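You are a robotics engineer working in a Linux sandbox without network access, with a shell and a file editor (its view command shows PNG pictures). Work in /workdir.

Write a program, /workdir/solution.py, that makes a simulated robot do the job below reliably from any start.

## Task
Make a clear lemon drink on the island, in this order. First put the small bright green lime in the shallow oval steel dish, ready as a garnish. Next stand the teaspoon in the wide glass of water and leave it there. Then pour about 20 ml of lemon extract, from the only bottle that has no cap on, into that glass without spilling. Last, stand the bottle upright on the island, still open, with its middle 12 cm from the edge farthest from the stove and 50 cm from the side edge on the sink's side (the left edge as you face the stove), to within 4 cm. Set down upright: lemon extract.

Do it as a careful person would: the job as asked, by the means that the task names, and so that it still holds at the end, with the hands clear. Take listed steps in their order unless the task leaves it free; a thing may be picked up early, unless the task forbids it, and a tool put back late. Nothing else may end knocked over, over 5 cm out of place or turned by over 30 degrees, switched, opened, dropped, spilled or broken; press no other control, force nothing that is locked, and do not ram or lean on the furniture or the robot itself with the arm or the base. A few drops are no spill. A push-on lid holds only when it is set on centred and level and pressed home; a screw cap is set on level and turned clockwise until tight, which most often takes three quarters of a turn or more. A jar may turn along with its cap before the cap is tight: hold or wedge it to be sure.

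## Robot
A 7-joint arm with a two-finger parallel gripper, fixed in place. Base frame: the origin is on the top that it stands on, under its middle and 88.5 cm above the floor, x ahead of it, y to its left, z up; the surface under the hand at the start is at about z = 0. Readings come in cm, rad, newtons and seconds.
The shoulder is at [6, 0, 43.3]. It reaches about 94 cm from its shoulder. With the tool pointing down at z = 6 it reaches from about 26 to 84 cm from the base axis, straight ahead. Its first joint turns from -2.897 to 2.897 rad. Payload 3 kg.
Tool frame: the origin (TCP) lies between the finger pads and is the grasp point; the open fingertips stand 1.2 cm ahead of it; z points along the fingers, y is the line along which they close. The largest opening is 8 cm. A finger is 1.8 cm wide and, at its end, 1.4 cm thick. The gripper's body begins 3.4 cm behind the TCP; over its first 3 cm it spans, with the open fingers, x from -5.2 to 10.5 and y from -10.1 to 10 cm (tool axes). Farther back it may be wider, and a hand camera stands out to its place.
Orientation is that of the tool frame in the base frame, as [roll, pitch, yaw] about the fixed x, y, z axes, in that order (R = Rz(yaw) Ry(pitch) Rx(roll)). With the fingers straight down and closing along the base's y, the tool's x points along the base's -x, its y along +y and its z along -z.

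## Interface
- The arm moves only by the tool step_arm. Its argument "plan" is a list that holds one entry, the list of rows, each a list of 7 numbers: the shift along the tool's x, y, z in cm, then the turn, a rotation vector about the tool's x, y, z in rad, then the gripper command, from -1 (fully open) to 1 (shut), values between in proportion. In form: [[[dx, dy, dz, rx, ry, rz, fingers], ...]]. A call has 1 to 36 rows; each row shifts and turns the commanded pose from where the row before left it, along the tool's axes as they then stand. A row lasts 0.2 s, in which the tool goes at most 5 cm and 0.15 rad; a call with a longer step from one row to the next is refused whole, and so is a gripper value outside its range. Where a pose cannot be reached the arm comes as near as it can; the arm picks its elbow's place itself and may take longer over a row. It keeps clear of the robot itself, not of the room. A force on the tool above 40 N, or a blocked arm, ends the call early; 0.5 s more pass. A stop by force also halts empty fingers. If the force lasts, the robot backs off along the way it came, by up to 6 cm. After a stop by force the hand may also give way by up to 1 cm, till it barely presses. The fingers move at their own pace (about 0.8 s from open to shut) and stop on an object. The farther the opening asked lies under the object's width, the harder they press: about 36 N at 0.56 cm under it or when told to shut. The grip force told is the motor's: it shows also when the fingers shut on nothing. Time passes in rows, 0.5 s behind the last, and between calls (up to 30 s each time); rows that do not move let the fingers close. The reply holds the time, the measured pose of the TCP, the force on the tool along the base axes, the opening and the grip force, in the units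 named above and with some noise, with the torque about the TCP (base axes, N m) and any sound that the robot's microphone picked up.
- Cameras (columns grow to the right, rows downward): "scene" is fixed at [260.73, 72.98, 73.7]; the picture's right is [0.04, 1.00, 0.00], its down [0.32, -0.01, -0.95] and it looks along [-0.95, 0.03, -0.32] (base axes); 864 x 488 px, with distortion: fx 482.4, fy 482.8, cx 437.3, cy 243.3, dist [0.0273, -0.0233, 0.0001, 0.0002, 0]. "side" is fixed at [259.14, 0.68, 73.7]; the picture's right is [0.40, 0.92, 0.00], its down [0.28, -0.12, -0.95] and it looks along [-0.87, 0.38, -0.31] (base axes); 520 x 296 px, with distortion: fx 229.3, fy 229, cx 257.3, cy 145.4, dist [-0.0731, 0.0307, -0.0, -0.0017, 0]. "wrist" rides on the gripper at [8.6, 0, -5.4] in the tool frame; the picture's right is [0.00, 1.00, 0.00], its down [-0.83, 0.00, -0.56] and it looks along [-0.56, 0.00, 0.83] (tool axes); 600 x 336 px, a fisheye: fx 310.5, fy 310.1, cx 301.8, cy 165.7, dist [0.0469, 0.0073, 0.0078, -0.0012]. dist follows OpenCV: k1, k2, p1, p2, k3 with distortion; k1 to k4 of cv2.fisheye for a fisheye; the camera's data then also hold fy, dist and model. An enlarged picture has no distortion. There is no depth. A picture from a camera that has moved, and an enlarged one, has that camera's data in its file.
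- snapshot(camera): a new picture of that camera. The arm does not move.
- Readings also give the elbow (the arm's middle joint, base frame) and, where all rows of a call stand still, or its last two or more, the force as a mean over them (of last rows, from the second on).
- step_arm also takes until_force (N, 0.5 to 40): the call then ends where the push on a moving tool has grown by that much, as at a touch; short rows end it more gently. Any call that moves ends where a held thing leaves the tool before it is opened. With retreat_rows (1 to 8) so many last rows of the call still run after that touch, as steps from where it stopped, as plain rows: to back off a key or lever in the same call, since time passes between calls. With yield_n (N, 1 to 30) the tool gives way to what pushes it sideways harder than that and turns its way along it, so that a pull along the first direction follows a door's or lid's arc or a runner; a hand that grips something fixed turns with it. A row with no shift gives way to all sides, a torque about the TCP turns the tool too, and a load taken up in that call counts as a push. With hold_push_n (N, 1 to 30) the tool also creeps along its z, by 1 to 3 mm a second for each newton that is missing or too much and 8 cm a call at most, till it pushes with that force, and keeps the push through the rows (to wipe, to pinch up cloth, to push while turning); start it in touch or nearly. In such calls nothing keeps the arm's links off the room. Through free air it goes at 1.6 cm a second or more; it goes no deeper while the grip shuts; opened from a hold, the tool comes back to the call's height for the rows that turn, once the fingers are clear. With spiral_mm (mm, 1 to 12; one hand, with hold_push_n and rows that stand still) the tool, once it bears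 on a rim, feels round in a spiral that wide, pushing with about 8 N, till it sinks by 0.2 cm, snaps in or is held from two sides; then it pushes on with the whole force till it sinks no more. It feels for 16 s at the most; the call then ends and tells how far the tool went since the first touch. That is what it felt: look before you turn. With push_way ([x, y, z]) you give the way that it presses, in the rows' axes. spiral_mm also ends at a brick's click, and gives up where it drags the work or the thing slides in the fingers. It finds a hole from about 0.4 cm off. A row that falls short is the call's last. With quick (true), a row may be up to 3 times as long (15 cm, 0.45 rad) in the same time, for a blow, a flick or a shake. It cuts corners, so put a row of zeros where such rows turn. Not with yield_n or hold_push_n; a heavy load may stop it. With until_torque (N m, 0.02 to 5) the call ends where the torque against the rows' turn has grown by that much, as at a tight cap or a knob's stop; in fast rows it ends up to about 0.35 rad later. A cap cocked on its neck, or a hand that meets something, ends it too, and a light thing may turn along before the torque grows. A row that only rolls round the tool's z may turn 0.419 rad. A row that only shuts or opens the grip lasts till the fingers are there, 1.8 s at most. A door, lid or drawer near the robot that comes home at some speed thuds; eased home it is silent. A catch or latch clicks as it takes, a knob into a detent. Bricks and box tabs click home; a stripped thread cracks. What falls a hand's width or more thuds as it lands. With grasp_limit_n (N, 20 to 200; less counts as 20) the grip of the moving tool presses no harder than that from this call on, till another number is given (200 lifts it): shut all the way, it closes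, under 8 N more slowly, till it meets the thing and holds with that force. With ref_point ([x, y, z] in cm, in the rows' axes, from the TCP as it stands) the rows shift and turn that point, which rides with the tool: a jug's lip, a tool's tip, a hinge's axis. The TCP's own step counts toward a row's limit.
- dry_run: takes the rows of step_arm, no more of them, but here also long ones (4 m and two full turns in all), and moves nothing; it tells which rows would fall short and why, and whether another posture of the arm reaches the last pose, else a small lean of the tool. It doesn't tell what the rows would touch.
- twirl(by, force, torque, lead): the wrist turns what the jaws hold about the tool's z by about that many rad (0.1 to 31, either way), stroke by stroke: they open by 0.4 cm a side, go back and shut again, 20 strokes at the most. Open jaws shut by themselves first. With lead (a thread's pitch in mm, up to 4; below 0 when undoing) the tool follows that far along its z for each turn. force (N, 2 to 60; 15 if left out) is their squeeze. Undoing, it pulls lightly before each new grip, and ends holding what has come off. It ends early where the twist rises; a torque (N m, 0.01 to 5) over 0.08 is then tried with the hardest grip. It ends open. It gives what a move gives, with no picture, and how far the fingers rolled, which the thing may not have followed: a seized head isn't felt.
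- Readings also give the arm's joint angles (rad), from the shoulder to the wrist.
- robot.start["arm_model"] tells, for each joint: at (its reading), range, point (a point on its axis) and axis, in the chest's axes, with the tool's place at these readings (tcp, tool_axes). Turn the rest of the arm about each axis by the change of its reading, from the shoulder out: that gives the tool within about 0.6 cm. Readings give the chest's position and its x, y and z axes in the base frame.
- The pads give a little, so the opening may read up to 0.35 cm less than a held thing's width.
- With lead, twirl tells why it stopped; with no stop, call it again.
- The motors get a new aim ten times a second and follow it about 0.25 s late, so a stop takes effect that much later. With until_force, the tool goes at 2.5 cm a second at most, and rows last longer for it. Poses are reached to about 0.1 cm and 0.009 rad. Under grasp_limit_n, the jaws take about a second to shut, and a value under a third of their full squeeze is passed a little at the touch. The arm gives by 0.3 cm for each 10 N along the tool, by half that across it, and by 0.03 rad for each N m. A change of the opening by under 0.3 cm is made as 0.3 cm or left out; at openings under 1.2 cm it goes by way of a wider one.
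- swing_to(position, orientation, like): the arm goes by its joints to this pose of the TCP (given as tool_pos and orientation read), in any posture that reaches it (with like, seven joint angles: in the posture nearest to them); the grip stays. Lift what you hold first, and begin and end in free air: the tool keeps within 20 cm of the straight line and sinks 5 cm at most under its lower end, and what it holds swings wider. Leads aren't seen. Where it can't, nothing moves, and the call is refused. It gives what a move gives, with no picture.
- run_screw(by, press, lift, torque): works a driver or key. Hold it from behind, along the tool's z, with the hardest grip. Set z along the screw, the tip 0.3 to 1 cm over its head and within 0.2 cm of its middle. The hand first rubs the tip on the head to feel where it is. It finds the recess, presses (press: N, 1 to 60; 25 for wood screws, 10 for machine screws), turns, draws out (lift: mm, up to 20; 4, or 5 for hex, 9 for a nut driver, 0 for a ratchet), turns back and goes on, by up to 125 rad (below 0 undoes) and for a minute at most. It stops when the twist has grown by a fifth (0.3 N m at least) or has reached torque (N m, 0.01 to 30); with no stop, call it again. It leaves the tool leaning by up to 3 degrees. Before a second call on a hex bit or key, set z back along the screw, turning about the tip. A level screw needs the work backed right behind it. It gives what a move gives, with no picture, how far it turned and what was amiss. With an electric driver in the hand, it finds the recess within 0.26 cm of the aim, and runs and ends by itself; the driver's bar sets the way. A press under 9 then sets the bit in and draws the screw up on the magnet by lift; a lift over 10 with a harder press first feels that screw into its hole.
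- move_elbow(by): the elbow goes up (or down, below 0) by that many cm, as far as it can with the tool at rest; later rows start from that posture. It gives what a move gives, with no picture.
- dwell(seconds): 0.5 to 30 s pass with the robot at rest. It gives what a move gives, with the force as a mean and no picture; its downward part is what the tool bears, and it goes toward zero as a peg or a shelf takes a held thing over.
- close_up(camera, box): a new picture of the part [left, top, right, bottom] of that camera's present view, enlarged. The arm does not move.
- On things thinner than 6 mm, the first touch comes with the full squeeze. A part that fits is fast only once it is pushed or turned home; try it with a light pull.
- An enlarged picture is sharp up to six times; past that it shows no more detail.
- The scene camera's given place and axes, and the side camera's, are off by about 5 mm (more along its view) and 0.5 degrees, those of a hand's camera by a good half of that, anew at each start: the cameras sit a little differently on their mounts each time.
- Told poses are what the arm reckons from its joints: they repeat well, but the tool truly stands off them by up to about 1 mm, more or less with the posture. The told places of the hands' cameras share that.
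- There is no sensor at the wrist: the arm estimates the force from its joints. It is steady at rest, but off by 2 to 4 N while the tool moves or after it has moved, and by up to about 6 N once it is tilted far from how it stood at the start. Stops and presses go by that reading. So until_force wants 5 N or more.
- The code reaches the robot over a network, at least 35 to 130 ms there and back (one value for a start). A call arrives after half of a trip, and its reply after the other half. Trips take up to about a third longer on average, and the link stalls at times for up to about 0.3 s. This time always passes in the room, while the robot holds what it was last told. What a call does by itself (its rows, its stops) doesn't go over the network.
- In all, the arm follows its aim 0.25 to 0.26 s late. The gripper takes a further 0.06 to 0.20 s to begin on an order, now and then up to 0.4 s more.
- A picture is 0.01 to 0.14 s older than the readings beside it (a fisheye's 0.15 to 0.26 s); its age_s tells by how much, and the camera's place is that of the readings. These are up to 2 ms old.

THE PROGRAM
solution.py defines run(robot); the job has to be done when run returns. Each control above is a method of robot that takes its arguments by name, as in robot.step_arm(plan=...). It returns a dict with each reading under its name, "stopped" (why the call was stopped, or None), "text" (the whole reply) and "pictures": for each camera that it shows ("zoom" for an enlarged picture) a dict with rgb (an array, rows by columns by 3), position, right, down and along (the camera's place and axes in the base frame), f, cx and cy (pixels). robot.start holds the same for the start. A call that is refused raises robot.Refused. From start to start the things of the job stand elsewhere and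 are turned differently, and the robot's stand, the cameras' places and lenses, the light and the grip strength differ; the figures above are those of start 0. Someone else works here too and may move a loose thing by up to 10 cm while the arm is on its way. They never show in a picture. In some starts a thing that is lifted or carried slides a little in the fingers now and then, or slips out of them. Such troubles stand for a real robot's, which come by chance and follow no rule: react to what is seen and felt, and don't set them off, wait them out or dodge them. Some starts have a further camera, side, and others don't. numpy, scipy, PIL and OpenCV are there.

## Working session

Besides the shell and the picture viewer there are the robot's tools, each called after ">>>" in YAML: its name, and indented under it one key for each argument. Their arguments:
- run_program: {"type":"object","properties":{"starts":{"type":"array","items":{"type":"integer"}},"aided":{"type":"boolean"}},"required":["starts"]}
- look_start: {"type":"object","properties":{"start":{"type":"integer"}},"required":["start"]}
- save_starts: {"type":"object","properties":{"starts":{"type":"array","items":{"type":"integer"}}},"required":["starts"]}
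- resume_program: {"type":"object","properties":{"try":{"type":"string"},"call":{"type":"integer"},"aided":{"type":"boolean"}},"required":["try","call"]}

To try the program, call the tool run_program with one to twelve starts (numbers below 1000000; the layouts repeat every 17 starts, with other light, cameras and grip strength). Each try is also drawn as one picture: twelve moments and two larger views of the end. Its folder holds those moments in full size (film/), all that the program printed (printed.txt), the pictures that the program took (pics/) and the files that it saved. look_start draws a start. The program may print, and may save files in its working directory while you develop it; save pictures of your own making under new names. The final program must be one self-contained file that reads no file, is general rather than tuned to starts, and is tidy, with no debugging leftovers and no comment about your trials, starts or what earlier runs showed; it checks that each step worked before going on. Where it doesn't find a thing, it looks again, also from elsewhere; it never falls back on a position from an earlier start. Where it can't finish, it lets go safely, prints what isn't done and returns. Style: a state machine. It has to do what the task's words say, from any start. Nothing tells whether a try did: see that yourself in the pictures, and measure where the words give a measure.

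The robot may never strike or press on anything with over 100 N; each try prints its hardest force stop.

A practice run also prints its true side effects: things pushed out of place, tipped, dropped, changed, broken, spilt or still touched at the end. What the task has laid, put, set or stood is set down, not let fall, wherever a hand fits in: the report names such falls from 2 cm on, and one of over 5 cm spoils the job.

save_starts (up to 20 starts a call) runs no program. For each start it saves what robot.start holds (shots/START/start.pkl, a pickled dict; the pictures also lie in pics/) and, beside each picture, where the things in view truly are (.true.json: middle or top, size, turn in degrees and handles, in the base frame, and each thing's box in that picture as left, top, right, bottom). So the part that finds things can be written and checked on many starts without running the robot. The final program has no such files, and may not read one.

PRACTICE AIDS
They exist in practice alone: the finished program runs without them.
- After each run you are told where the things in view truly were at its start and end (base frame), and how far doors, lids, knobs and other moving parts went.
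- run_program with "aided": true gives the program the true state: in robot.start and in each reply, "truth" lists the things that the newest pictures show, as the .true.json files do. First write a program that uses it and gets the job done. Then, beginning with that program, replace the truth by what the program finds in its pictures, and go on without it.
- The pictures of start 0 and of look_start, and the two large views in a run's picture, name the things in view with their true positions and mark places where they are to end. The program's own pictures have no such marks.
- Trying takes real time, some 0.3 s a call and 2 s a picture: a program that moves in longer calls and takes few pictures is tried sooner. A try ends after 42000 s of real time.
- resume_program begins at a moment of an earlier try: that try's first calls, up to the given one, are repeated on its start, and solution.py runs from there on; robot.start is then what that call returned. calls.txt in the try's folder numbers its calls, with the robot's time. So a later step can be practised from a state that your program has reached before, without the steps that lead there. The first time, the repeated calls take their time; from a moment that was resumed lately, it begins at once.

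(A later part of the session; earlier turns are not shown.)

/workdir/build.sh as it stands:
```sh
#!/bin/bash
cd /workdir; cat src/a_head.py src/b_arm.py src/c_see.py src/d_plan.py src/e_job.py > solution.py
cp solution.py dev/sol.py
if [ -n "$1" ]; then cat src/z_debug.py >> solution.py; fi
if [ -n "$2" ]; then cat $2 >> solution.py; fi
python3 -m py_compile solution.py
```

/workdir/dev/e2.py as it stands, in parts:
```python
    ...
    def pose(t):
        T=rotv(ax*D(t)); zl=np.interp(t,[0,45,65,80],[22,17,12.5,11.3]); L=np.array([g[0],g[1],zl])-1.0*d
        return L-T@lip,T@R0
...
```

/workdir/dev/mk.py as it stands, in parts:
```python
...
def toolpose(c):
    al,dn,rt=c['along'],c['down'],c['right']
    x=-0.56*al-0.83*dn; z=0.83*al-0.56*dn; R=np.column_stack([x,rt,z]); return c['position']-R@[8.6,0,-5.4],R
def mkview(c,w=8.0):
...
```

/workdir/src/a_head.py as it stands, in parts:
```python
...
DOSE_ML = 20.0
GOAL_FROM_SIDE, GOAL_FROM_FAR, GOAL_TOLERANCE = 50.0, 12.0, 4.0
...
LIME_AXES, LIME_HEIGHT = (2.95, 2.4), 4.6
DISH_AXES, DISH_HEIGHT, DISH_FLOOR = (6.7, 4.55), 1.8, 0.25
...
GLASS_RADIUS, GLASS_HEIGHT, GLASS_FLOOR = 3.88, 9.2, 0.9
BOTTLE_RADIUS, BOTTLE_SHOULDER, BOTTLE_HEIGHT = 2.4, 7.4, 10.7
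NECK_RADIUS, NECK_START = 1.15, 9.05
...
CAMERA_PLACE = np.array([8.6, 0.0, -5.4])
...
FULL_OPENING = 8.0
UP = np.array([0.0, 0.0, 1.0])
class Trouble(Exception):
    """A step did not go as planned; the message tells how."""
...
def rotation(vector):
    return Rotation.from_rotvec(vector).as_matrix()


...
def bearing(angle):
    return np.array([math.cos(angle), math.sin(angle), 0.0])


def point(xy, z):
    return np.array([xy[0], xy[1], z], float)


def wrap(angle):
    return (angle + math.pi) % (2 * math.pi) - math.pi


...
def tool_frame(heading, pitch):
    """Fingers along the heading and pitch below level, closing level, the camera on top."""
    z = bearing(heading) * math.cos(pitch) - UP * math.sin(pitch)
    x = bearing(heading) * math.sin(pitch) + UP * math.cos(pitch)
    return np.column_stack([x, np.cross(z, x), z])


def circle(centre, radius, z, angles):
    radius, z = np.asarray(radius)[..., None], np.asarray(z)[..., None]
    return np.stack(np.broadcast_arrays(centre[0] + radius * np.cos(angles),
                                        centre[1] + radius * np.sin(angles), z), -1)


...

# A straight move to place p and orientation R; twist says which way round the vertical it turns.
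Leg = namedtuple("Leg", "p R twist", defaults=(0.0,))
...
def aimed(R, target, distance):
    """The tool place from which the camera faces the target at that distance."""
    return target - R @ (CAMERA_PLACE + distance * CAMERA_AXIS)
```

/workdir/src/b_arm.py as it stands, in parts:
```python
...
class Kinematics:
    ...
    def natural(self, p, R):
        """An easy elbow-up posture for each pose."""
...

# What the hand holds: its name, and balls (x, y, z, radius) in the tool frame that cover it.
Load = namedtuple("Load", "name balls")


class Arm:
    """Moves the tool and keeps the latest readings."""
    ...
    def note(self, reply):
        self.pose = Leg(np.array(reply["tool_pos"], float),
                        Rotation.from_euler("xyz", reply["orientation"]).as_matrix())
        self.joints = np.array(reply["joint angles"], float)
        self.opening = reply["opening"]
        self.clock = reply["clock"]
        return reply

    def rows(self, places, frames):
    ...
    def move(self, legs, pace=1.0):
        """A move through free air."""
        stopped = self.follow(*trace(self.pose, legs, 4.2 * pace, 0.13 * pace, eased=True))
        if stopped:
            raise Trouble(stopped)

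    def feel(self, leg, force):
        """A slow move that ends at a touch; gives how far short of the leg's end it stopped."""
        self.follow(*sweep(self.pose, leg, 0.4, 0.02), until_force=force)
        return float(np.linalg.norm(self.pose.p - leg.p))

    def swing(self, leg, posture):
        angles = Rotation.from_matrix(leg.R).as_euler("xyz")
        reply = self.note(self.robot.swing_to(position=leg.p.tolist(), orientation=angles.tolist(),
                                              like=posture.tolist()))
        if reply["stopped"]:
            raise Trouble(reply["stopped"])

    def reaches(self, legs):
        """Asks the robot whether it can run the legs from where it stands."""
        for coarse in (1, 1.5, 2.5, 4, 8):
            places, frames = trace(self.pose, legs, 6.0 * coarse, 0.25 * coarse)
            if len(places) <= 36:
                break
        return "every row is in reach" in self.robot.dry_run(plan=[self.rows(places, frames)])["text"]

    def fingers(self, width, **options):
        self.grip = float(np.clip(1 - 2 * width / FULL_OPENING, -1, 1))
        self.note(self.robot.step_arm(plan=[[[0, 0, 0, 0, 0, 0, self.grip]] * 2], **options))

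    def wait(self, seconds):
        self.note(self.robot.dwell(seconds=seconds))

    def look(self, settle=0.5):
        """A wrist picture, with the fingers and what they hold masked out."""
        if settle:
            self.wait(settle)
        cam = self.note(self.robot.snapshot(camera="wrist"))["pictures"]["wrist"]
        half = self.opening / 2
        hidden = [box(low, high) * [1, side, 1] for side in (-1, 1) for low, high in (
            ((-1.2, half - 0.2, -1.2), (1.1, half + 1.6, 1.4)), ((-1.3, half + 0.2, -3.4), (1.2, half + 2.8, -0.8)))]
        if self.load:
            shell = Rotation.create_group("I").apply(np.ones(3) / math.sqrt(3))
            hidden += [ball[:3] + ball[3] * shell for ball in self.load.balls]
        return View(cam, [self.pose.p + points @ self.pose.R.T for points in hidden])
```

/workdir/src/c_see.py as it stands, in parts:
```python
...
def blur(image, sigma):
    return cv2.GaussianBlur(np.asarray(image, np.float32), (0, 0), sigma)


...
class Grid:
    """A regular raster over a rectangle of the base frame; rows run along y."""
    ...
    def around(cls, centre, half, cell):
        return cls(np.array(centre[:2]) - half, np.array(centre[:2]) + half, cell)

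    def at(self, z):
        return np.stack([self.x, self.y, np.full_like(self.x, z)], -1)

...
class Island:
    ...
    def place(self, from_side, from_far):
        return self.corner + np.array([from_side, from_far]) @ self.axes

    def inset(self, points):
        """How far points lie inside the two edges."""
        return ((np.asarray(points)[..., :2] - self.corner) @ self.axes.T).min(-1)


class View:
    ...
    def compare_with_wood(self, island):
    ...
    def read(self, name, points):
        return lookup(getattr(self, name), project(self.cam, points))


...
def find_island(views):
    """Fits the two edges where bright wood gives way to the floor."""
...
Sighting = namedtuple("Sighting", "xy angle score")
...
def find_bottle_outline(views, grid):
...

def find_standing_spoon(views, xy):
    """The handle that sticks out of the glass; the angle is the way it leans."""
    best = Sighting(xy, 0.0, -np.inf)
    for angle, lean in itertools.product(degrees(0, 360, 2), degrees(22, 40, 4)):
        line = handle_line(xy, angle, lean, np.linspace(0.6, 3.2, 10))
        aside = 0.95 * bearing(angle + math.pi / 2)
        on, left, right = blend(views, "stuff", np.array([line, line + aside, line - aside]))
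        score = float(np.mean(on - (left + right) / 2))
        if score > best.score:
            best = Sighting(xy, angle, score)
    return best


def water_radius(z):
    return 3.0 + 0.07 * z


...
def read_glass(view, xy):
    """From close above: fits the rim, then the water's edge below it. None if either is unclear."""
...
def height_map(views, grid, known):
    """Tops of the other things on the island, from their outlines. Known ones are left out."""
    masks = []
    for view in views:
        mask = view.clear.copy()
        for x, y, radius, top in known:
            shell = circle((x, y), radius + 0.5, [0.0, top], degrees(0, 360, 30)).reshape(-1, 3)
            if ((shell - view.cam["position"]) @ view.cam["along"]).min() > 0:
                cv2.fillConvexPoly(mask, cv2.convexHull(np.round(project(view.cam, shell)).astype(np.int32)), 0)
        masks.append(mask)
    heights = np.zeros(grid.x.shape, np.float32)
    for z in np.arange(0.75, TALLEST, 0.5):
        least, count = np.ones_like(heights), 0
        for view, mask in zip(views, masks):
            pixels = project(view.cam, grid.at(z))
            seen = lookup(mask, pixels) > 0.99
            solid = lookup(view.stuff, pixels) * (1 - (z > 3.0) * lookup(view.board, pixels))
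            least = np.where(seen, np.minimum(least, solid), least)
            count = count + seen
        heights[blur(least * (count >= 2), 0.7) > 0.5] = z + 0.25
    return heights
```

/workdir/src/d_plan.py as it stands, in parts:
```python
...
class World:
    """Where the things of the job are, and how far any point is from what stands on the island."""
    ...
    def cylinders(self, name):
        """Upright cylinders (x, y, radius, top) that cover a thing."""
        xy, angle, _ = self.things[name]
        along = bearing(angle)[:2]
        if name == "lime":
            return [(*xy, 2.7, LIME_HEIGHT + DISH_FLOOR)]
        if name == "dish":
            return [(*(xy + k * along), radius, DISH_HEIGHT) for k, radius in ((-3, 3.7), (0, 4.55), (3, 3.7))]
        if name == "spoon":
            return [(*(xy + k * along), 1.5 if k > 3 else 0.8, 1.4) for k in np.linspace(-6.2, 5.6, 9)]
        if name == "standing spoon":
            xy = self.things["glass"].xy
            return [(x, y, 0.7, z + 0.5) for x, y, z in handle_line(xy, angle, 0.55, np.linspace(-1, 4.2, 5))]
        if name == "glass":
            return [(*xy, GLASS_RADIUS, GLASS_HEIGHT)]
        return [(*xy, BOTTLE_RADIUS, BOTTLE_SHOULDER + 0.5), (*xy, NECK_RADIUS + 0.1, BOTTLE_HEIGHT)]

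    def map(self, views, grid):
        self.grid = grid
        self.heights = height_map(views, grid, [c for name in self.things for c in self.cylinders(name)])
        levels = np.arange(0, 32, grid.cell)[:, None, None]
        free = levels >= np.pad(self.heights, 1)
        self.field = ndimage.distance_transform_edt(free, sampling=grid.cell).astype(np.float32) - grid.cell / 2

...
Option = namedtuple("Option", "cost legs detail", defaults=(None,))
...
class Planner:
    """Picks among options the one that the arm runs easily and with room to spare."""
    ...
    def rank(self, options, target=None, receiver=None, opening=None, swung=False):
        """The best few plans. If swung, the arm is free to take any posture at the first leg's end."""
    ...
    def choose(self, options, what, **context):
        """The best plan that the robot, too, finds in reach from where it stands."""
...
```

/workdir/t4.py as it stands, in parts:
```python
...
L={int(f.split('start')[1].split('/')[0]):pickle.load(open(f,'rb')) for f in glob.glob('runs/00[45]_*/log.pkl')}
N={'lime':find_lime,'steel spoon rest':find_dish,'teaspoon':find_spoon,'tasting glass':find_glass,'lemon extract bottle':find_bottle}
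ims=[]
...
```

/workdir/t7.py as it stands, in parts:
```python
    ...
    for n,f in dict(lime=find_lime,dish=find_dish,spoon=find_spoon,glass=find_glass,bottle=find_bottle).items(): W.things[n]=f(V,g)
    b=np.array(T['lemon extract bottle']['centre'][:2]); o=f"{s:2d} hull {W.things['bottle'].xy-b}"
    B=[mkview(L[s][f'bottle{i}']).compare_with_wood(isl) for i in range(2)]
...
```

View /workdir/v/m.png

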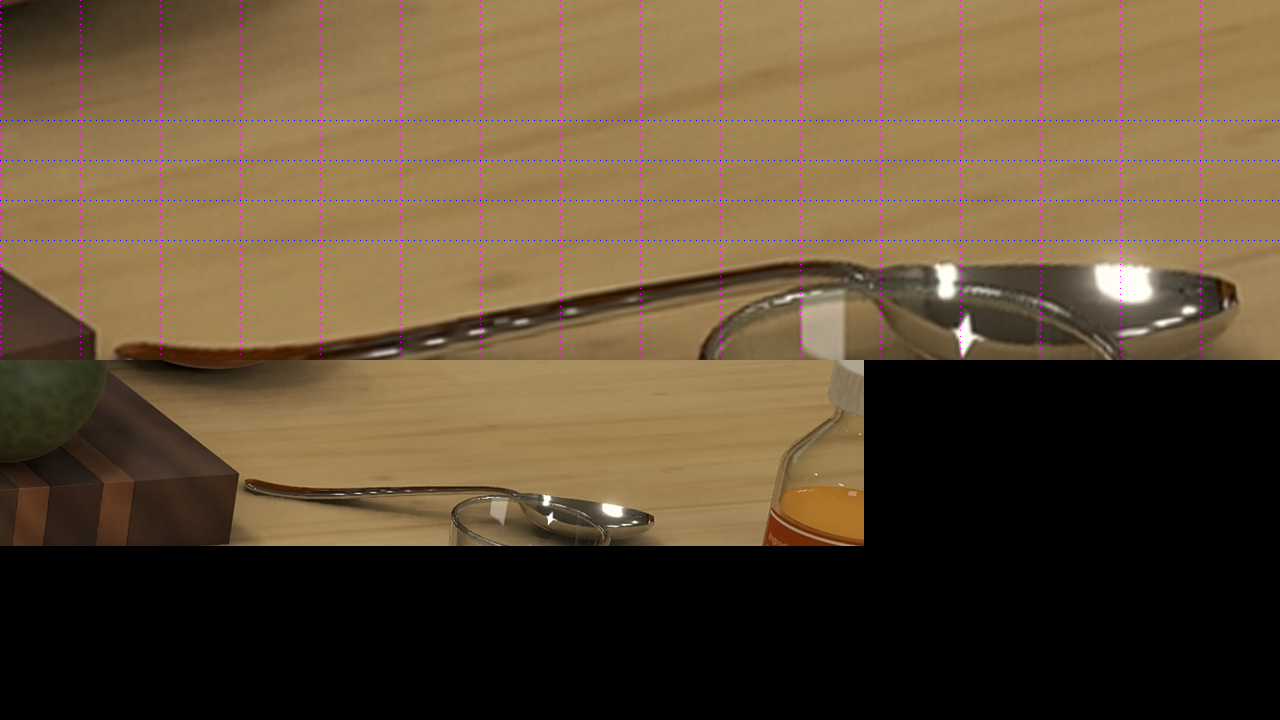

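```bash
cd /workdir
python3 - <<'EOF'
import re
p='/workdir/src/c_see.py'; s=open(p).read()
s=s.replace('''        heights[blur(least * (count >= 2), 0.7) > 0.5] = z + 0.25
''','''        layer = np.uint8(blur(least * (count >= 2), 0.7) > 0.5)
        heights[cv2.morphologyEx(layer, cv2.MORPH_OPEN, np.ones((3, 3), np.uint8)) > 0] = z + 0.25
''')
open(p,'w').write(s)
p='/workdir/src/d_plan.py'; s=open(p).read()
s=s.replace('''    def map(self, views, grid):
        self.grid = grid
        self.heights = height_map(views, grid, [c for name in self.things for c in self.cylinders(name)])
''','''    def map(self, views, island):
        self.grid = grid = Grid(island.corner - 2, island.corner + [116, 76], 0.5)
        self.heights = height_map(views, grid, [c for name in self.things for c in self.cylinders(name)])
        self.heights *= island.inset(grid.at(0)) > 1.0
''')
open(p,'w').write(s)
p='/workdir/src/a_head.py'; s=open(p).read()
s=s.replace('''def circle(centre''','''def heading_of(R):
    return math.atan2(R[1, 1], R[0, 1]) + math.pi / 2


def pitch_of(R):
    return math.atan2(-R[2, 2], R[:, 2] @ bearing(heading_of(R)))


def circle(centre''')
open(p,'w').write(s)
p='/workdir/src/b_arm.py'; s=open(p).read()
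s=s.replace('''# What the hand holds: its name, and balls (x, y, z, radius) in the tool frame that cover it.
Load = namedtuple("Load", "name balls")
''','''# What the hand holds: its name, the tool's pose and opening when it was taken,
# and balls (x, y, z, radius) in the tool frame that cover it.
Load = namedtuple("Load", "name taken width balls")
''')
s=s.replace('''        self.clock = reply["clock"]
        return reply
''','''        if self.load and self.opening < 0.5 * self.load.width:
            name, self.load = self.load.name, None
            raise Trouble(f"the {name} slipped out of the fingers")
        return reply
''')
open(p,'w').write(s)
EOF
cat > src/e_job.py <<'EOF'
# ---------------------------------------------------------------- the moves

HOVER = 27.0
LIME_GRIP_HEIGHT = 3.0
SPOON_GRIP_AT, SPOON_OPENING = -3.6, 3.6
BOTTLE_GRIP_HEIGHT, BOTTLE_GRIP_BACK = 5.4, 0.2
POUR_READY, POUR_LIMIT = math.radians(56), math.radians(104)


def descent(grip, R, back, rise):
    """Three poses that lead to a grip: high above, close by, and the grip itself."""
    near = grip - back * R[:, 2] + rise * UP
    return [Leg(point(near, HOVER), R), Leg(near, R), Leg(grip, R)]


def lime_grip(lime, turn, pitch):
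    return descent(point(lime.xy, LIME_GRIP_HEIGHT), tool_frame(lime.angle + turn, pitch), 6.0, 2.0)


def spoon_grip(spoon, pitch):
    """The lower corners of the fingertips come down to the top on both sides of the handle."""
    R = tool_frame(spoon.angle, pitch)
    corner = point(spoon.xy, 0.1) + SPOON_GRIP_AT * bearing(spoon.angle)
    return descent(corner - R @ [-0.9, 0, 1.2], R, 0.0, 5.0)


def bottle_grip(bottle, heading, pitch, back):
    grip = point(bottle.xy, BOTTLE_GRIP_HEIGHT) - BOTTLE_GRIP_BACK * bearing(heading)
    return descent(grip, tool_frame(heading, pitch), back, 0.0)


def lime_balls(lime):
    return np.array([(*lime.xy, LIME_HEIGHT / 2, 2.7)])


def spoon_balls(spoon):
    """The last ball ends at the bowl's tip."""
    return np.array([(*(spoon.xy + along * bearing(spoon.angle)[:2]), z, radius) for along, z, radius in (
        (-6.3, 0.2, 0.7), (-4.8, 0.2, 0.7), (-3.2, 0.45, 0.7), (-1.6, 0.75, 0.7), (0.0, 1.0, 0.7),
        (1.6, 1.25, 0.7), (3.6, 0.8, 1.4), (5.2, 0.8, 1.4), (6.2, 0.9, 0.8))])


def bottle_balls(bottle):
    foot = [(*spot, 0.8) for spot in circle(bottle.xy, 1.7, 0.7, degrees(0, 360, 45))]
    return np.array(foot + [(*bottle.xy, z, radius) for z, radius in (
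        (2.4, 2.45), (4.5, 2.45), (6.6, 2.45), (8.3, 1.7), (9.8, 1.4))])


def spoon_in_glass(glass, load, lean_to, lean, roll):
    """The pose in which the held spoon leans in the glass, its tip just over the floor."""
    tip, end = load.balls[-1, :3], load.balls[0, :3]
    axis = (tip - end) / np.linalg.norm(tip - end)
    held = np.column_stack([np.cross([0, 1, 0], axis), [0, 1, 0], axis])
    R = tool_frame(lean_to + math.pi, math.pi / 2 - lean) @ rotation([0, 0, roll]) @ held.T
    rest = point(glass.xy, GLASS_FLOOR + load.balls[-1, 3] + 0.25) - 1.0 * bearing(lean_to)
    return Leg(rest - R @ tip, R)


def pour_pose(xy, pitch, heading, towards, tilt):
    """The pose in which the held bottle is tilted towards the glass at xy, its lip low over it."""
    tilts = np.radians([0, 30, 56, 70, 85])
    lip = (point(xy, np.interp(tilt, tilts, [18.0, 15.8, 13.2, 12.0, 11.1]))
           - np.interp(tilt, tilts, [7.5, 3.8, 1.2, 1.2, 1.2]) * bearing(towards))
    reach = ((BOTTLE_HEIGHT - BOTTLE_GRIP_HEIGHT) * UP + NECK_RADIUS * bearing(towards)
             + BOTTLE_GRIP_BACK * bearing(heading))
    turn = rotation(tilt * bearing(towards + math.pi / 2))
    return Leg(lip - turn @ reach, turn @ tool_frame(heading, pitch))


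def pour_ways():
    """Costs, headings of the hand and directions of the tilt."""
    return [(0.04 * abs(abs(aside) - 48), heading, heading + math.radians(aside))
            for heading in degrees(0, 360, 15) for aside in (-70, -58, -46, -34, 34, 46, 58, 70)]


def pour_legs(xy, pitch, heading, towards):
    return [pour_pose(xy, pitch, heading, towards, tilt) for tilt in np.radians([0, 30, 56, 70, 85, 97])]


def carries(start, end, heights):
    """Costs and legs of ways from one pose to another: up, across at some height, and down."""
    turn = wrap(heading_of(end.R) - heading_of(start.R))
    twists = [turn] + [turn - math.copysign(2 * math.pi, turn)] * (abs(turn) > 1.2)
    return [(0.08 * (height - heights[0]) + 0.35 * abs(twist),
             [Leg(point(start.p, max(start.p[2], height)), start.R),
              Leg(point(end.p, max(end.p[2], height)), end.R, twist), end])
            for height in heights for twist in twists]


# ---------------------------------------------------------------- the job

FINDERS = {"lime": (find_lime, 0.45), "dish": (find_dish, 0.35), "spoon": (find_spoon, 0.4),
           "glass": (find_glass, 0.14), "bottle": (find_bottle, 0.2)}
CARRY_HEIGHTS = {"lime": (8, 13, 19), "spoon": (9, 14, 19), "bottle": (9, 13, 18.5)}
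STEPS = ("put the lime in the dish", "stand the spoon in the glass",
         "pour the extract", "stand the bottle in its place")


class Job:
    """The state machine. Each state is a method that gives the name of the next one."""

    MOST_VISITS = 7

    def __init__(self, robot):
        self.robot = robot
        self.arm = Arm(robot)
        self.world = World()
        self.planner = Planner(self.arm, self.world)
        self.island = None
        self.done = set()
        self.first_level = None
        self.visits = Counter()

    def run(self):
        state = "survey"
        while state != "finished":
            self.visits[state] += 1
            if self.visits[state] > self.MOST_VISITS:
                self.give_up()
                break
            try:
                state = getattr(self, state)()
            except (Trouble, self.robot.Refused) as trouble:
                print(f"{state}: {trouble}")
                state = self.recover(state)
        for number, step in enumerate(STEPS):
            if number not in self.done:
                print("not done:", step)

    def next_step(self):
        for number, state in enumerate(("pick_lime", "pick_spoon", "pick_bottle", "pick_bottle")):
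            if number not in self.done:
                return state
        return "finished"

    # Looking

    def look(self):
        return self.arm.look().compare_with_wood(self.island)

    def swing_to(self, leg):
        """Brings the empty hand to a pose high over the island."""
        self.rise()
        self.arm.swing(leg, self.arm.kinematics.natural(leg.p[None], leg.R[None])[0])

    def rise(self, height=HOVER):
        if self.arm.pose.p[2] < height - 1:
            self.arm.move([Leg(point(self.arm.pose.p, height), self.arm.pose.R)])

    def overlook(self, places):
        """Views from high above the places, as near to them as the arm gets at ease."""
        views = []
        for xy in places:
            R = tool_frame(math.pi, math.radians(70 if xy[0] < 40 else 82))
            p = point(xy, 45.0) - R @ CAMERA_PLACE
            out = p[:2] - 12 * R[:2, 2] - self.arm.kinematics.shoulder[:2]
            p[:2] += out * (np.clip(np.linalg.norm(out), 32, 70) / np.linalg.norm(out) - 1)
            try:
                self.swing_to(Leg(p, R))
            except self.robot.Refused:
                continue
            views.append(self.arm.look())
        return views

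    def sight(self, name):
        """Looks for a thing round its last place, notes it, and gives how far it lies from there."""
        view, last = self.look(), self.world.things[name]
        if name == "bottle":
            seen, least = find_bottle_outline([view], Grid.around(last.xy, 3.0, 0.12)), 0.3
        else:
            finder, least = FINDERS[name]
            seen = finder([view], Grid.around(last.xy, 21.0, 0.12))
        if seen.score < least or np.linalg.norm(seen.xy - last.xy) > 14:
            raise Trouble(f"the {name} does not show where it was")
        turned = wrap(seen.angle - last.angle) if name == "spoon" else wrap(2 * (seen.angle - last.angle)) / 2
        self.world.things[name] = seen._replace(angle=last.angle + turned)
        return np.linalg.norm(seen.xy - last.xy) + abs(turned) * (6.0 if name == "spoon" else 1.0)

    def inspect(self, name):
        """Brings the camera over a thing and sights it; tries other sides if it does not show."""
        load, tried = self.arm.load, []
        height = {"glass": GLASS_HEIGHT, "bottle": BOTTLE_HEIGHT / 2}.get(name, 2.0)
        target = point(self.world.things[name].xy, height)
        while True:
            options = []
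            for heading, pitch, aside in itertools.product(degrees(0, 360, 20), self.look_pitches(), (-1, 1)):
                R = tool_frame(heading, pitch)
                shift = {"bottle": [3.0, 0, 7.0], "spoon": [0, 9.0 * aside, 0]}.get(load and load.name, [2.0, 0, 0])
                end = Leg(aimed(R, target - R @ shift, 25.0 if load else 32.0), R)
                cost = abs(pitch - self.look_pitches()[0]) + sum(8 * (abs(wrap(heading - h)) < 0.9) for h in tried)
                options += [Option(cost + 0.03 * np.linalg.norm(end.p - self.arm.pose.p) + extra, legs, heading)
                            for extra, legs in carries(self.arm.pose, end, (13, 19) if load else (20,))]
            plan = self.planner.choose(options, f"look at the {name}", target=load and load.name)
            self.arm.move(plan.legs, self.pace())
            tried.append(plan.detail)
            try:
                return self.sight(name)
            except Trouble:
                if len(tried) == 3 or self.arm.load is not load:
                    raise

    def look_pitches(self):
        if self.arm.load and self.arm.load.name == "bottle":
            return [pitch_of(self.arm.load.taken.R)]
        return np.radians([60, 75, 40])

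    def pace(self):
        return 0.55 if self.arm.load and self.arm.load.name == "bottle" else 0.9

    # Taking and letting go

    def approach(self, name, grip, ways, opening):
        """Brings the open hand close to a thing, planning anew whenever the thing has moved."""
        self.rise()
        self.arm.fingers(opening)
        for _ in range(4):
            options = [Option(cost, grip(self.world.things[name], *way), way) for cost, *way in ways]
            for plan in self.planner.rank(options, target=name, swung=True)[:3]:
                try:
                    self.arm.swing(plan.legs[0], plan.posture)
                except self.robot.Refused:
                    continue
                if self.arm.reaches(plan.legs[1:]):
                    break
            else:
                raise Trouble(f"no clear way to take the {name}")
            if name == "bottle" or self.sight(name) < 1.2:
                self.arm.move(grip(self.world.things[name], *plan.detail)[1:2], 0.7)
                if self.sight(name) < 1.2:
                    return grip(self.world.things[name], *plan.detail)
                self.rise()
        raise Trouble(f"the {name} does not stay in its place")

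    def shut(self, name, balls, widths, force):
        """Grips the thing between the fingers, checks its width and lifts it off the top."""
        self.arm.fingers(0.0, grasp_limit_n=force)
        self.arm.wait(0.5)
        if not widths[0] < self.arm.opening < widths[1]:
            raise Trouble(f"the fingers did not shut on the {name}")
        p, R, _ = self.arm.pose
        balls = balls(self.world.things[name])
        self.arm.load = Load(name, self.arm.pose, self.arm.opening,
                             np.column_stack([(balls[:, :3] - p) @ R, balls[:, 3]]))
        self.arm.move([Leg(p + 2.0 * UP, R)], 0.3)

    def lower(self, leg, margin):
        """Lowers the load until it stands; raises if it meets something too high."""
        self.arm.move([Leg(leg.p + 2.0 * UP, leg.R)], 0.5)
        self.arm.feel(Leg(leg.p - 0.8 * UP, leg.R), 7.0)
        if self.arm.pose.p[2] > leg.p[2] + margin:
            raise Trouble("something is in the way below")

    def release(self, opening, away):
        self.arm.load = None
        self.arm.fingers(opening)
        self.arm.move(away, 0.4)

    def stand(self, spots, what):
        """Sets the load down as it was taken, at the best of the spots (cost, xy)."""
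        name, taken = self.arm.load.name, self.arm.load.taken
        offset = taken.R @ self.arm.load.balls[:, :3].mean(0) * [1, 1, 0]
        options = []
        for (cost, xy), turn, back in itertools.product(spots, degrees(0, 360, 15), (4.5, 1.5)):
            R = rotation(turn * UP) @ taken.R
            end = Leg(point(xy, taken.p[2]) - rotation(turn * UP) @ offset, R)
            clear = end.p - back * R[:, 2]
            away = [Leg(clear, R), Leg(point(clear, 20.0), R)]
            options += [Option(cost + extra + 0.6 * (back < 2), legs + away, xy)
                        for extra, legs in carries(self.arm.pose, end, CARRY_HEIGHTS[name])]
        plan = self.planner.choose(options, what, target=name, opening=FULL_OPENING)
        self.arm.move(plan.legs[:2], self.pace())
        self.lower(plan.legs[2], 1.6)
        self.world.things[name] = self.world.things[name]._replace(xy=plan.detail)
        self.release(FULL_OPENING, plan.legs[3:])

    def put_aside(self):
        """Sets the load down on a free spot at or near where it came from."""
        xy = self.world.things[self.arm.load.name].xy
        spots = [(0.3 * far, xy + far * bearing(angle)[:2]) for far in (6.0, 12.0) for angle in degrees(0, 360, 60)]
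        self.stand([(cost, at) for cost, at in [(0.0, xy), *spots] if self.island.inset(at) > 3.0], "set it aside")

    # States

    def survey(self):
        """Finds the island's corner, the five things and what else stands in the way."""
        self.rise()
        self.arm.fingers(FULL_OPENING)
        shift = 4.0 * bearing(2.4 * self.visits["survey"])[:2] * (self.visits["survey"] > 1)
        views = self.overlook(np.array([(8, -38), (-14, -52), (-10, -66), (12, -64)]) + shift)
        self.island = self.island or find_island(views)
        if not self.island:
            raise Trouble("the island's corner does not show")
        views += self.overlook([self.island.place(*spot) + shift for spot in (
            (40, 4), (60, 8), (76, 22), (74, 44), (56, 46), (54, 26), (36, 24), (36, 44))])
        for view in views:
            view.compare_with_wood(self.island)
        grid = Grid(self.island.corner, self.island.corner + [112, 62], 0.2)
        things = {}
        for name, (finder, least) in FINDERS.items():
            seen = finder(views, grid)
            if seen.score >= least:
                things[name] = seen
        if "glass" in things and ("spoon" not in things or 1 in self.done):
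            handle = find_standing_spoon(views, things["glass"].xy)
            if handle.score > 0.25:
                things.pop("spoon", None)
                things["standing spoon"] = handle
        missing = [name for name in FINDERS if name not in things and "standing " + name not in things]
        if missing:
            raise Trouble("not found: " + ", ".join(missing))
        things["bottle"] = find_bottle_outline(views, Grid.around(things["bottle"].xy, 3.0, 0.12))
        self.world.things = things
        self.world.map(views, self.island)
        self.review()
        return self.next_step()

    def goal(self):
        return self.island.place(GOAL_FROM_SIDE, GOAL_FROM_FAR)

    def review(self):
        """Ticks off the steps whose result shows in the latest sightings."""
        things = self.world.things
        off = rotation(-things["dish"].angle * UP) @ point(things["lime"].xy - things["dish"].xy, 0)
        results = {0: np.linalg.norm(off[:2] / DISH_AXES) < 0.6,
                   1: "standing spoon" in things,
                   3: 2 in self.done and np.linalg.norm(things["bottle"].xy - self.goal()) < GOAL_TOLERANCE - 0.5}
        self.done = (self.done & {2}) | {number for number, holds in results.items() if holds}

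    def pick_lime(self):
        ways = [(0.03 * abs(off) + 0.03 * abs(80 - pitch), math.radians(off + half), math.radians(pitch))
                for off in (0, -15, 15, -30, 30, -50, 50, 90) for half in (0, 180) for pitch in (90, 75, 60, 45)]
        legs = self.approach("lime", lime_grip, ways, FULL_OPENING)
        if self.arm.feel(legs[2], 8.0) > 0.6:
            raise Trouble("the hand met something on its way to the lime")
        self.shut("lime", lime_balls, (3.8, 6.3), 25.0)
        return "place_lime"

    def place_lime(self):
        self.inspect("dish")
        dish, load = self.world.things["dish"], self.arm.load
        options = []
        for heading, lean in itertools.product(degrees(0, 360, 15), (0, -12, 12, -24, -36)):
            R = tool_frame(heading, pitch_of(load.taken.R) + math.radians(lean))
            end = Leg(point(dish.xy, LIME_HEIGHT / 2 + DISH_FLOOR) - R @ load.balls[0, :3], R)
            cost = 0.04 * abs(lean) + 0.6 * abs(math.cos(heading - dish.angle))
            options += [Option(cost + extra, legs) for extra, legs in carries(self.arm.pose, end, (9, 14, 19))]
        plan = self.planner.choose(options, "reach the dish", target="lime", receiver="dish", opening=6.5)
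        self.arm.move(plan.legs[:2], self.pace())
        self.lower(plan.legs[2], 1.4)
        self.world.things["lime"] = self.world.things["lime"]._replace(xy=dish.xy)
        self.release(load.width + 1.8, plan.legs[1:2])
        return "check_lime"

    def check_lime(self):
        self.arm.fingers(FULL_OPENING)
        self.inspect("dish")
        self.sight("lime")
        self.review()
        return self.next_step()

    def pick_spoon(self):
        ways = [(0.05 * abs(pitch - 58), math.radians(pitch)) for pitch in (46, 52, 58, 64, 70, 76)]
        _, near, grip = self.approach("spoon", spoon_grip, ways, SPOON_OPENING)
        self.arm.move([near, Leg(grip.p + 1.0 * UP, grip.R)], 0.4)
        self.arm.feel(Leg(grip.p - 0.5 * UP, grip.R), 6.0)
        if self.arm.pose.p[2] > grip.p[2] + 0.45:
            raise Trouble("the hand met something on its way to the spoon")
        self.arm.move([Leg(self.arm.pose.p + 0.1 * UP, grip.R)], 0.2)
        self.shut("spoon", spoon_balls, (0.2, 1.8), 40.0)
        return "place_spoon"

    def free_side(self):
        """The side of the glass where the spoon's handle is least in the way of the pour."""
        xy, pitch = self.world.things["glass"].xy, math.radians(20)
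        options = [Option(cost, pour_legs(xy, pitch, *way), way) for cost, *way in pour_ways()]
        plans = Planner(Arm(self.robot), self.world).rank(options, target="bottle", opening=4.6, swung=True)
        if not plans:
            raise Trouble("no clear way to pour")
        heading, towards = plans[0].detail
        return towards + math.copysign(math.pi / 2, heading - towards)

    def place_spoon(self):
        self.inspect("glass")
        side = self.free_side()
        glass, load = self.world.things["glass"], self.arm.load
        options = []
        for lean_to, lean, roll in itertools.product(side + degrees(-180, 180, 15), (20, 12), (0, -35, 35, -70, 70)):
            inside = spoon_in_glass(glass, load, lean_to, math.radians(lean), math.radians(roll))
            above = Leg(inside.p + (GLASS_HEIGHT + 1.2) * UP, inside.R)
            away = Leg(inside.p - 3.0 * inside.R[:, 2] + 2.0 * UP, inside.R)
            cost = 2.5 * abs(wrap(lean_to - side)) + 0.02 * abs(roll) + 0.1 * (20 - lean)
            options += [Option(cost + extra, [*legs, inside, away], lean_to)
                        for extra, legs in carries(self.arm.pose, above, (above.p[2],))]
        plan = self.planner.choose(options, "reach the glass", target="spoon", receiver="glass", opening=2.4)
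        self.arm.move(plan.legs[:3], 0.7)
        if self.arm.feel(plan.legs[3], 6.0) > 1.5:
            self.arm.move(plan.legs[2:3], 0.4)
            raise Trouble("the spoon met something on its way into the glass")
        del self.world.things["spoon"]
        self.world.things["standing spoon"] = Sighting(glass.xy, plan.detail, 0.0)
        self.release(2.4, [plan.legs[4], Leg(point(plan.legs[4].p, 22.0), plan.legs[4].R)])
        return "check_spoon"

    def check_spoon(self):
        self.arm.fingers(FULL_OPENING)
        self.inspect("glass")
        views = [self.look()]
        self.arm.move([Leg(self.arm.pose.p + 9.0 * self.arm.pose.R[:, 1], self.arm.pose.R)])
        handle = find_standing_spoon([*views, self.look()], self.world.things["glass"].xy)
        if handle.score < 0.25:
            raise Trouble("the spoon does not show in the glass")
        self.world.things["standing spoon"] = handle
        self.review()
        return self.next_step()

    def pick_bottle(self):
        self.inspect("bottle")
        ways = [(0.08 * abs(pitch - 18) + 0.3 * (7 - back), heading, math.radians(pitch), back)
                for heading in degrees(0, 360, 10) for pitch in (12, 18, 24, 30) for back in (7.0, 5.0)]
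        _, near, grip = self.approach("bottle", bottle_grip, ways, FULL_OPENING)
        self.arm.move([near], 0.4)
        if self.arm.feel(grip, 7.0) > 0.6:
            raise Trouble("the hand met something on its way to the bottle")
        self.shut("bottle", bottle_balls, (4.2, 5.1), 200.0)
        return "place_bottle" if 2 in self.done else "pour"

    def level(self, xy):
        reading = read_glass(self.arm.look(0), xy)
        if not reading:
            raise Trouble("the water's level does not show")
        return reading

    def pour(self):
        self.inspect("glass")
        xy, pitch = self.world.things["glass"].xy, pitch_of(self.arm.load.taken.R)
        options = []
        for cost, *way in pour_ways():
            upright, *tilted = pour_legs(xy, pitch, *way)
            options += [Option(cost + extra, legs + tilted, way)
                        for extra, legs in carries(self.arm.pose, upright, (13, 18.5))]
        plan = self.planner.choose(options, "pour", target="bottle", receiver="glass")
        self.arm.move(plan.legs[:3], self.pace())
        self.arm.move(plan.legs[3:5], 0.4)
        try:
            self.dose(xy, lambda tilt: pour_pose(xy, pitch, *plan.detail, tilt))
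        finally:
            self.arm.move([plan.legs[4], plan.legs[3], plan.legs[2]], 0.4)
        self.done.add(2)
        return "place_bottle"

    def dose(self, xy, pose):
        self.arm.wait(1.5)
        first = self.level(xy).level
        tilt, poured = POUR_READY, 0.0
        while tilt < POUR_LIMIT:
            tilt += math.radians(2.0 if poured < 2 else max(0.4, (DOSE_ML - poured) / 7))
            self.arm.move([pose(tilt)], 0.1)
            self.arm.wait(4.0)
            level = self.level(xy).level
            poured = math.pi * water_radius((level + first) / 2) ** 2 * (level - first)
            print(f"tilt {math.degrees(tilt):.1f} level {level:.3f} poured {poured:.1f}")
            if poured > DOSE_ML - 1.5:
                break
        self.arm.move([pose(tilt - math.radians(8))], 0.3)
        for _ in range(4):
            self.arm.wait(2.0)
            print("settled", self.level(xy).level, first)

    def place_bottle(self):
        spots = [(far * far, self.goal() + far * bearing(angle)[:2])
                 for far in (1.3, 2.4) for angle in degrees(0, 360, 45)]
        self.stand([(0.0, self.goal()), *spots], "stand the bottle in its place")
        return "check_bottle"

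    def check_bottle(self):
        self.inspect("bottle")
        self.review()
        return self.next_step()

    def recover(self, state):
        """After trouble: tries the state again while the load is held, else looks round anew."""
        if self.arm.load:
            return state if self.visits[state] < 3 and not state.startswith("pick") else "set_aside"
        return "clear_hand"

    def set_aside(self):
        self.put_aside()
        return "survey"

    def clear_hand(self):
        p, R, _ = self.arm.pose
        if p[2] < HOVER - 1:
            self.release(max(self.arm.opening, SPOON_OPENING), [Leg(p - 2.0 * R[:, 2] + 0.5 * UP, R)])
        return "survey"

    def give_up(self):
        """Leaves the hand empty and clear."""
        try:
            if self.arm.load:
                self.put_aside()
            self.rise()
        except (Trouble, self.robot.Refused) as trouble:
            print(f"giving up: {trouble}")


def run(robot):
    Job(robot).run()
EOF
cat > src/z_debug.py <<'EOF'


# ================= development only
import pickle, time, traceback
np.set_printoptions(precision=2, suppress=True, linewidth=170)
_N = {'lime': 'lime', 'steel spoon rest': 'dish', 'teaspoon': 'spoon', 'tasting glass': 'glass', 'lemon extract bottle': 'bottle'}
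class Spy:
    def __init__(s, r):
        s.r = r; s.start = r.start; s.Refused = r.Refused; s.T = {}; s.n = 0; s.clock = 0; s.job = None; s.see(r.start)
    def see(s, rep, quiet=False):
        s.clock = rep.get('clock', s.clock)
        if not rep.get('pictures'): return
        for t in rep.get('truth', []):
            if 'centre' not in t: continue
            n = _N.get(t['name'], t['name'])
            if n in ('avocado', 'orange', 'tomato', 'lemon'): n += str(np.round(np.array(t['centre'][:2]) / 3))
            old = s.T.get(n); s.T[n] = t
            held = s.job and s.job.arm.load and s.job.arm.load.name == n
            if held:
                R = Rotation.from_euler('xyz', rep['orientation']).as_matrix()
                print(f"      [held {n} in tool {(np.array(t['centre']) - rep['tool_pos']) @ R} tilt {t['tilt']} yaw {t['yaw']}]") if not quiet else 0
            elif old and np.linalg.norm(np.subtract(old['centre'], t['centre'])) > 0.25:
                print(f"      [TRUTH t={s.clock} {n}: {old['centre']} -> {t['centre']} yaw {t['yaw']} tilt {t['tilt']}]")
    def __getattr__(s, name):
        f = getattr(s.r, name)
        def call(**kw):
            s.n += 1
            rep = f(**kw); s.see(rep, quiet=getattr(s, 'quiet', False))
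            if rep.get('stopped'): print(f"      [call {s.n} {name} stopped: {rep['stopped']} at {rep['tool_pos']} F {rep['ft_force']}]")
            for l in rep['text'].split('\n'):
                if 'sound' in l or 'heard' in l or 'microphone' in l: print('      [', l, ']')
            if name == 'dry_run' and 'every row is in reach' not in rep['text']: print('      [dry]', rep['text'][:300].replace('\n', ' | '))
            return rep
        return call
    def zoom(s, P, half):
        c = s.start['pictures'].get('scene') if s.start.get('pictures') else None
        if c is None: c = s.start.setdefault('pictures', {})['scene'] = s.snapshot(camera='scene')['pictures']['scene']
        d = np.asarray(P) - c['position']; z = d @ c['along']; u = c['cx'] + c['f'] * (d @ c['right']) / z; v = c['cy'] + c['f'] * (d @ c['down']) / z; h = half * c['f'] / z
        H, W = c['rgb'].shape[:2]
        try: return s.close_up(camera='scene', box=[int(max(0, u - h)), int(max(0, v - h)), int(min(W, u + h)), int(min(H, v + h))])['pictures']['zoom']
        except s.Refused: return None
def _wrap(cls, name, after=None, before=None):
    f = getattr(cls, name)
    def g(self, *a, **k):
        if before: before(self, *a, **k)
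        t = time.process_time(); r = f(self, *a, **k)
        if after: after(self, r, time.process_time() - t, *a, **k)
        return r
    setattr(cls, name, g)
def _err(job, n):
    t = job.robot.T.get(n); x = job.world.things[n]
    o = f"{n} {x.xy} a{math.degrees(x.angle):.0f} s{x.score:.2f}"
    if t: o += f" err {x.xy - t['centre'][:2]} {(math.degrees(x.angle) - t['yaw'] + 90) % 180 - 90 if x.angle else 0:.0f}"
    return o
def _state(n):
    def before(job):
        print(f"== {n} call {job.robot.n} t={job.robot.clock}")
        try: pickle.dump(dict(world=job.world, island=job.island, load=job.arm.load and tuple(map(lambda v: tuple(v) if isinstance(v, Leg) else v, job.arm.load)), done=job.done, joints=job.arm.joints, pose=tuple(job.arm.pose), opening=job.arm.opening, grip=job.arm.grip) | dict(world=None, island=job.island and vars(job.island), things={k: tuple(v) for k, v in job.world.things.items()}, heights=getattr(job.world, 'heights', None)), open(f'state_{job.robot.n:03d}_{n}.pkl', 'wb'))
        except Exception as e: print('nopickle', e)
    _wrap(Job, n, before=before)
for _n in ('survey pick_lime place_lime check_lime pick_spoon place_spoon check_spoon pick_bottle pour place_bottle check_bottle set_aside clear_hand').split(): _state(_n)
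_wrap(Job, 'survey', after=lambda job, r, t: print('   corner', job.island.corner, f'cpu {t:.0f}', '\n   ' + '\n   '.join(_err(job, n) for n in job.world.things)))
_wrap(Job, 'sight', after=lambda job, r, t, n: print(f'   sight #{job.robot.n}', _err(job, n), f'shift {r:.2f}'))
_wrap(Job, 'check_spoon', after=lambda job, r, t: print('   ', _err(job, 'standing spoon'), job.robot.T.get('spoon')))
_wrap(Job, 'shut', after=lambda job, r, t, *a: print('   gripped', job.arm.load.width, job.arm.load.taken.p))
def _ranked(pl, r, t, options, **k):
    if not r: print('   plan: none', len(options)); return
    p = r[0]; e = p.legs[2] if len(p.legs) > 2 else p.legs[-1]
    print(f"   plan of {len(options)} cpu {t:.1f}: cost {p.cost:.2f} gap {p.gap:.1f} head {math.degrees(wrap(heading_of(e.R))):.0f} pitch {math.degrees(pitch_of(e.R)):.0f} z {p.legs[1].p[2]:.0f} twist {math.degrees(p.legs[1].twist):.0f} detail {np.degrees(p.detail) if p.detail is not None else ''}")
_wrap(Planner, 'rank', after=_ranked)
_wrap(Arm, 'feel', after=lambda arm, r, t, leg, f: print(f'   feel short {r:.2f} at {arm.pose.p}'))
def run(robot):
    spy = Spy(robot); job = spy.job = Job(spy)
    job.run()
    print('END', spy.n, spy.clock, sorted(job.done))
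EOF
./build.sh debug && echo ok
```

```text
ok
```

>>> run_program:
  starts: [8]
  aided: true

```text
start 8: the program crashed; ended at 6 s after 4 calls; force stops 0; side effects: none; picture: runs/007_start8/film.png
truly, at the start (base frame, cm): lime middle [15.5, -27.4, 2.3], turned -44.0 degrees; steel spoon rest middle [57.4, -52.4, 0.9], turned 0.0 degrees; teaspoon middle [49.7, -39.2, 0.7], turned 113.0 degrees; glass top [26.9, -53.9, 0.9], turned -29.0 degrees; two-tier wire stand middle [164.2, 151.5, 18.1], turned 0.0 degrees; lemon extract bottle middle [-0.3, -51.2, 5.4], turned -5.0 degrees; tasting glass middle [26.9, -53.9, 4.6], turned -29.0 degrees; island top top [48.1, -22.5, 0.0], turned 0.0 degrees; avocado middle [41.1, -19.0, 6.0], turned 0.0 degrees; avocado middle [35.7, -23.3, 5.7], turned 0.0 degrees; avocado middle [52.2, -24.0, 5.6], turned 0.0 degrees; avocado middle [48.5, -12.1, 5.3], turned 0.0 degrees; avocado middle [57.7, -14.4, 6.0], turned 0.0 degrees; avocado middle [42.6, -4.5, 6.4], turned 0.0 degrees; avocado middle [50.6, -5.5, 6.2], turned 0.0 degrees; avocado middle [62.9, -24.8, 5.6], turned 0.0 degrees
truly, at the end (base frame, cm): lime middle [15.5, -27.4, 2.3], turned -44.0 degrees; steel spoon rest middle [57.4, -52.4, 0.9], turned 0.0 degrees; teaspoon middle [49.7, -39.2, 0.7], turned 113.0 degrees; glass top [26.9, -53.9, 0.9], turned -29.0 degrees; two-tier wire stand middle [164.2, 151.5, 18.1], turned 0.0 degrees; lemon extract bottle middle [-0.3, -51.2, 5.4], turned -5.0 degrees; tasting glass middle [26.9, -53.9, 4.6], turned -29.0 degrees; island top top [48.1, -22.5, 0.0], turned 0.0 degrees; vanilla extract bottle cap middle [10.5, -41.2, 10.3], turned -3.0 degrees; mint extract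 bottle cap middle [2.5, -42.0, 10.3], turned 6.0 degrees; vanilla extract bottle middle [10.5, -41.2, 5.4], turned -3.0 degrees; mint extract bottle middle [2.5, -42.0, 5.4], turned 6.0 degrees; avocado middle [35.7, -23.3, 5.7], turned 0.0 degrees
== survey call 0 t=0.0
Traceback (most recent call last):
  File "solution.py", line 1430, in run
    job.run()
    ~~~~~~~^^
  File "solution.py", line 971, in run
    state = getattr(self, state)()
  File "solution.py", line 1402, in g
    t = time.process_time(); r = f(self, *a, **k)
                                 ~^^^^^^^^^^^^^^^
  File "solution.py", line 1402, in g
    t = time.process_time(); r = f(self, *a, **k)
                                 ~^^^^^^^^^^^^^^^
  File "solution.py", line 1138, in survey
    views = self.overlook(np.array([(8, -38), (-14, -52), (-10, -66), (12, -64)]) + shift)
  File "solution.py", line 1011, in overlook
    views.append(self.arm.look())
                 ~~~~~~~~~~~~~^^
  File "solution.py", line 255, in look
    cam = self.note(self.robot.snapshot(camera="wrist"))["pictures"]["wrist"]
          ~~~~~~~~~^^^^^^^^^^^^^^^^^^^^^^^^^^^^^^^^^^^^^
  File "solution.py", line 192, in note
    self.pose = Leg(np.array(reply["tool_pos"], float),
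                             ~~~~~^^^^^^^^^^^^
KeyError: 'tool_pos'
```

```bash
cd /workdir; python3 - <<'EOF'
p='src/b_arm.py'; s=open(p).read()
s=s.replace('''self.note(self.robot.snapshot(camera="wrist"))["pictures"]''','''self.robot.snapshot(camera="wrist")["pictures"]''')
open(p,'w').write(s)
p='src/z_debug.py'; s=open(p).read()
s=s.replace('''_N = {''','''_log = open('log.txt', 'w', buffering=1); _print = print
def print(*a, **k): _print(*a, **k, file=_log)
_N = {''')
s=s.replace('''                R = Rotation.from_euler('xyz', rep['orientation']).as_matrix()
''','''                p, R, _ = s.job.arm.pose
''').replace("- rep['tool_pos']) @ R}","- p) @ R} vs {s.job.arm.load.balls[:, :3].mean(0)}")
s=s.replace("    print('END', spy.n, spy.clock, sorted(job.done))","    print('END', spy.n, spy.clock, sorted(job.done)); _print('END', sorted(job.done), {k: v for k, v in job.visits.items() if v > 1})")
open(p,'w').write(s)
EOF
./build.sh debug && echo ok
```

```text
ok
```

>>> run_program:
  starts: [8]
  aided: true

```text
start 8: the program ran to its end; ended at 444 s after 245 calls; force stops 1, the hardest at 44 N; side effects: lemon extract is still touched; picture: runs/008_start8/film.png
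truly, at the start (base frame, cm): lime middle [15.5, -27.4, 2.3], turned -44.0 degrees; steel spoon rest middle [57.4, -52.4, 0.9], turned 0.0 degrees; teaspoon middle [49.7, -39.2, 0.7], turned 113.0 degrees; glass top [26.9, -53.9, 0.9], turned -29.0 degrees; two-tier wire stand middle [164.2, 151.5, 18.1], turned 0.0 degrees; lemon extract bottle middle [-0.3, -51.2, 5.4], turned -5.0 degrees; tasting glass middle [26.9, -53.9, 4.6], turned -29.0 degrees; island top top [48.1, -22.5, 0.0], turned 0.0 degrees; avocado middle [41.1, -19.0, 6.0], turned 0.0 degrees; avocado middle [35.7, -23.3, 5.7], turned 0.0 degrees; avocado middle [52.2, -24.0, 5.6], turned 0.0 degrees; avocado middle [48.5, -12.1, 5.3], turned 0.0 degrees; avocado middle [57.7, -14.4, 6.0], turned 0.0 degrees; avocado middle [42.6, -4.5, 6.4], turned 0.0 degrees; avocado middle [50.6, -5.5, 6.2], turned 0.0 degrees; avocado middle [62.9, -24.8, 5.6], turned 0.0 degrees
truly, at the end (base frame, cm): lime middle [56.8, -52.5, 2.7], turned -124.0 degrees; steel spoon rest middle [57.4, -52.4, 0.9], turned 0.0 degrees; teaspoon middle [26.1, -52.9, 6.6], turned -40.0 degrees; glass top [26.9, -53.9, 0.9], turned -29.0 degrees; two-tier wire stand middle [164.2, 151.5, 18.1], turned 0.0 degrees; lemon extract bottle middle [-0.3, -50.9, 5.4], turned -4.0 degrees; tasting glass middle [26.9, -53.9, 4.6], turned -29.0 degrees; mint extract bottle cap middle [2.5, -42.0, 10.3], turned 6.0 degrees; mint extract bottle middle [2.5, -42.0, 5.4], turned 6.0 degrees; lemon extract bottle cap middle [-5.0, -60.0, 0.7], turned 0.0 degrees; vanilla extract bottle cap middle [10.5, -41.2, 10.3], turned -3.0 degrees; vanilla extract bottle middle [10.5, -41.2, 5.4], turned -3.0 degrees; left island drawer middle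 [23.9, -46.0, -14.4], slid to 0.0 (shut 0.0, open 38.0)
truly, parts that move: left island drawer slides from 0 (shut) to 380 (open) mm: 0 at the start, 0 to 0 on the way, 0 at the end; right island drawer slides from 0 (shut) to 380 (open) mm: 0 at the start, 0 to 0 on the way, 0 at the end
END [0, 1, 2] {'place_bottle': 3, 'set_aside': 8}
```

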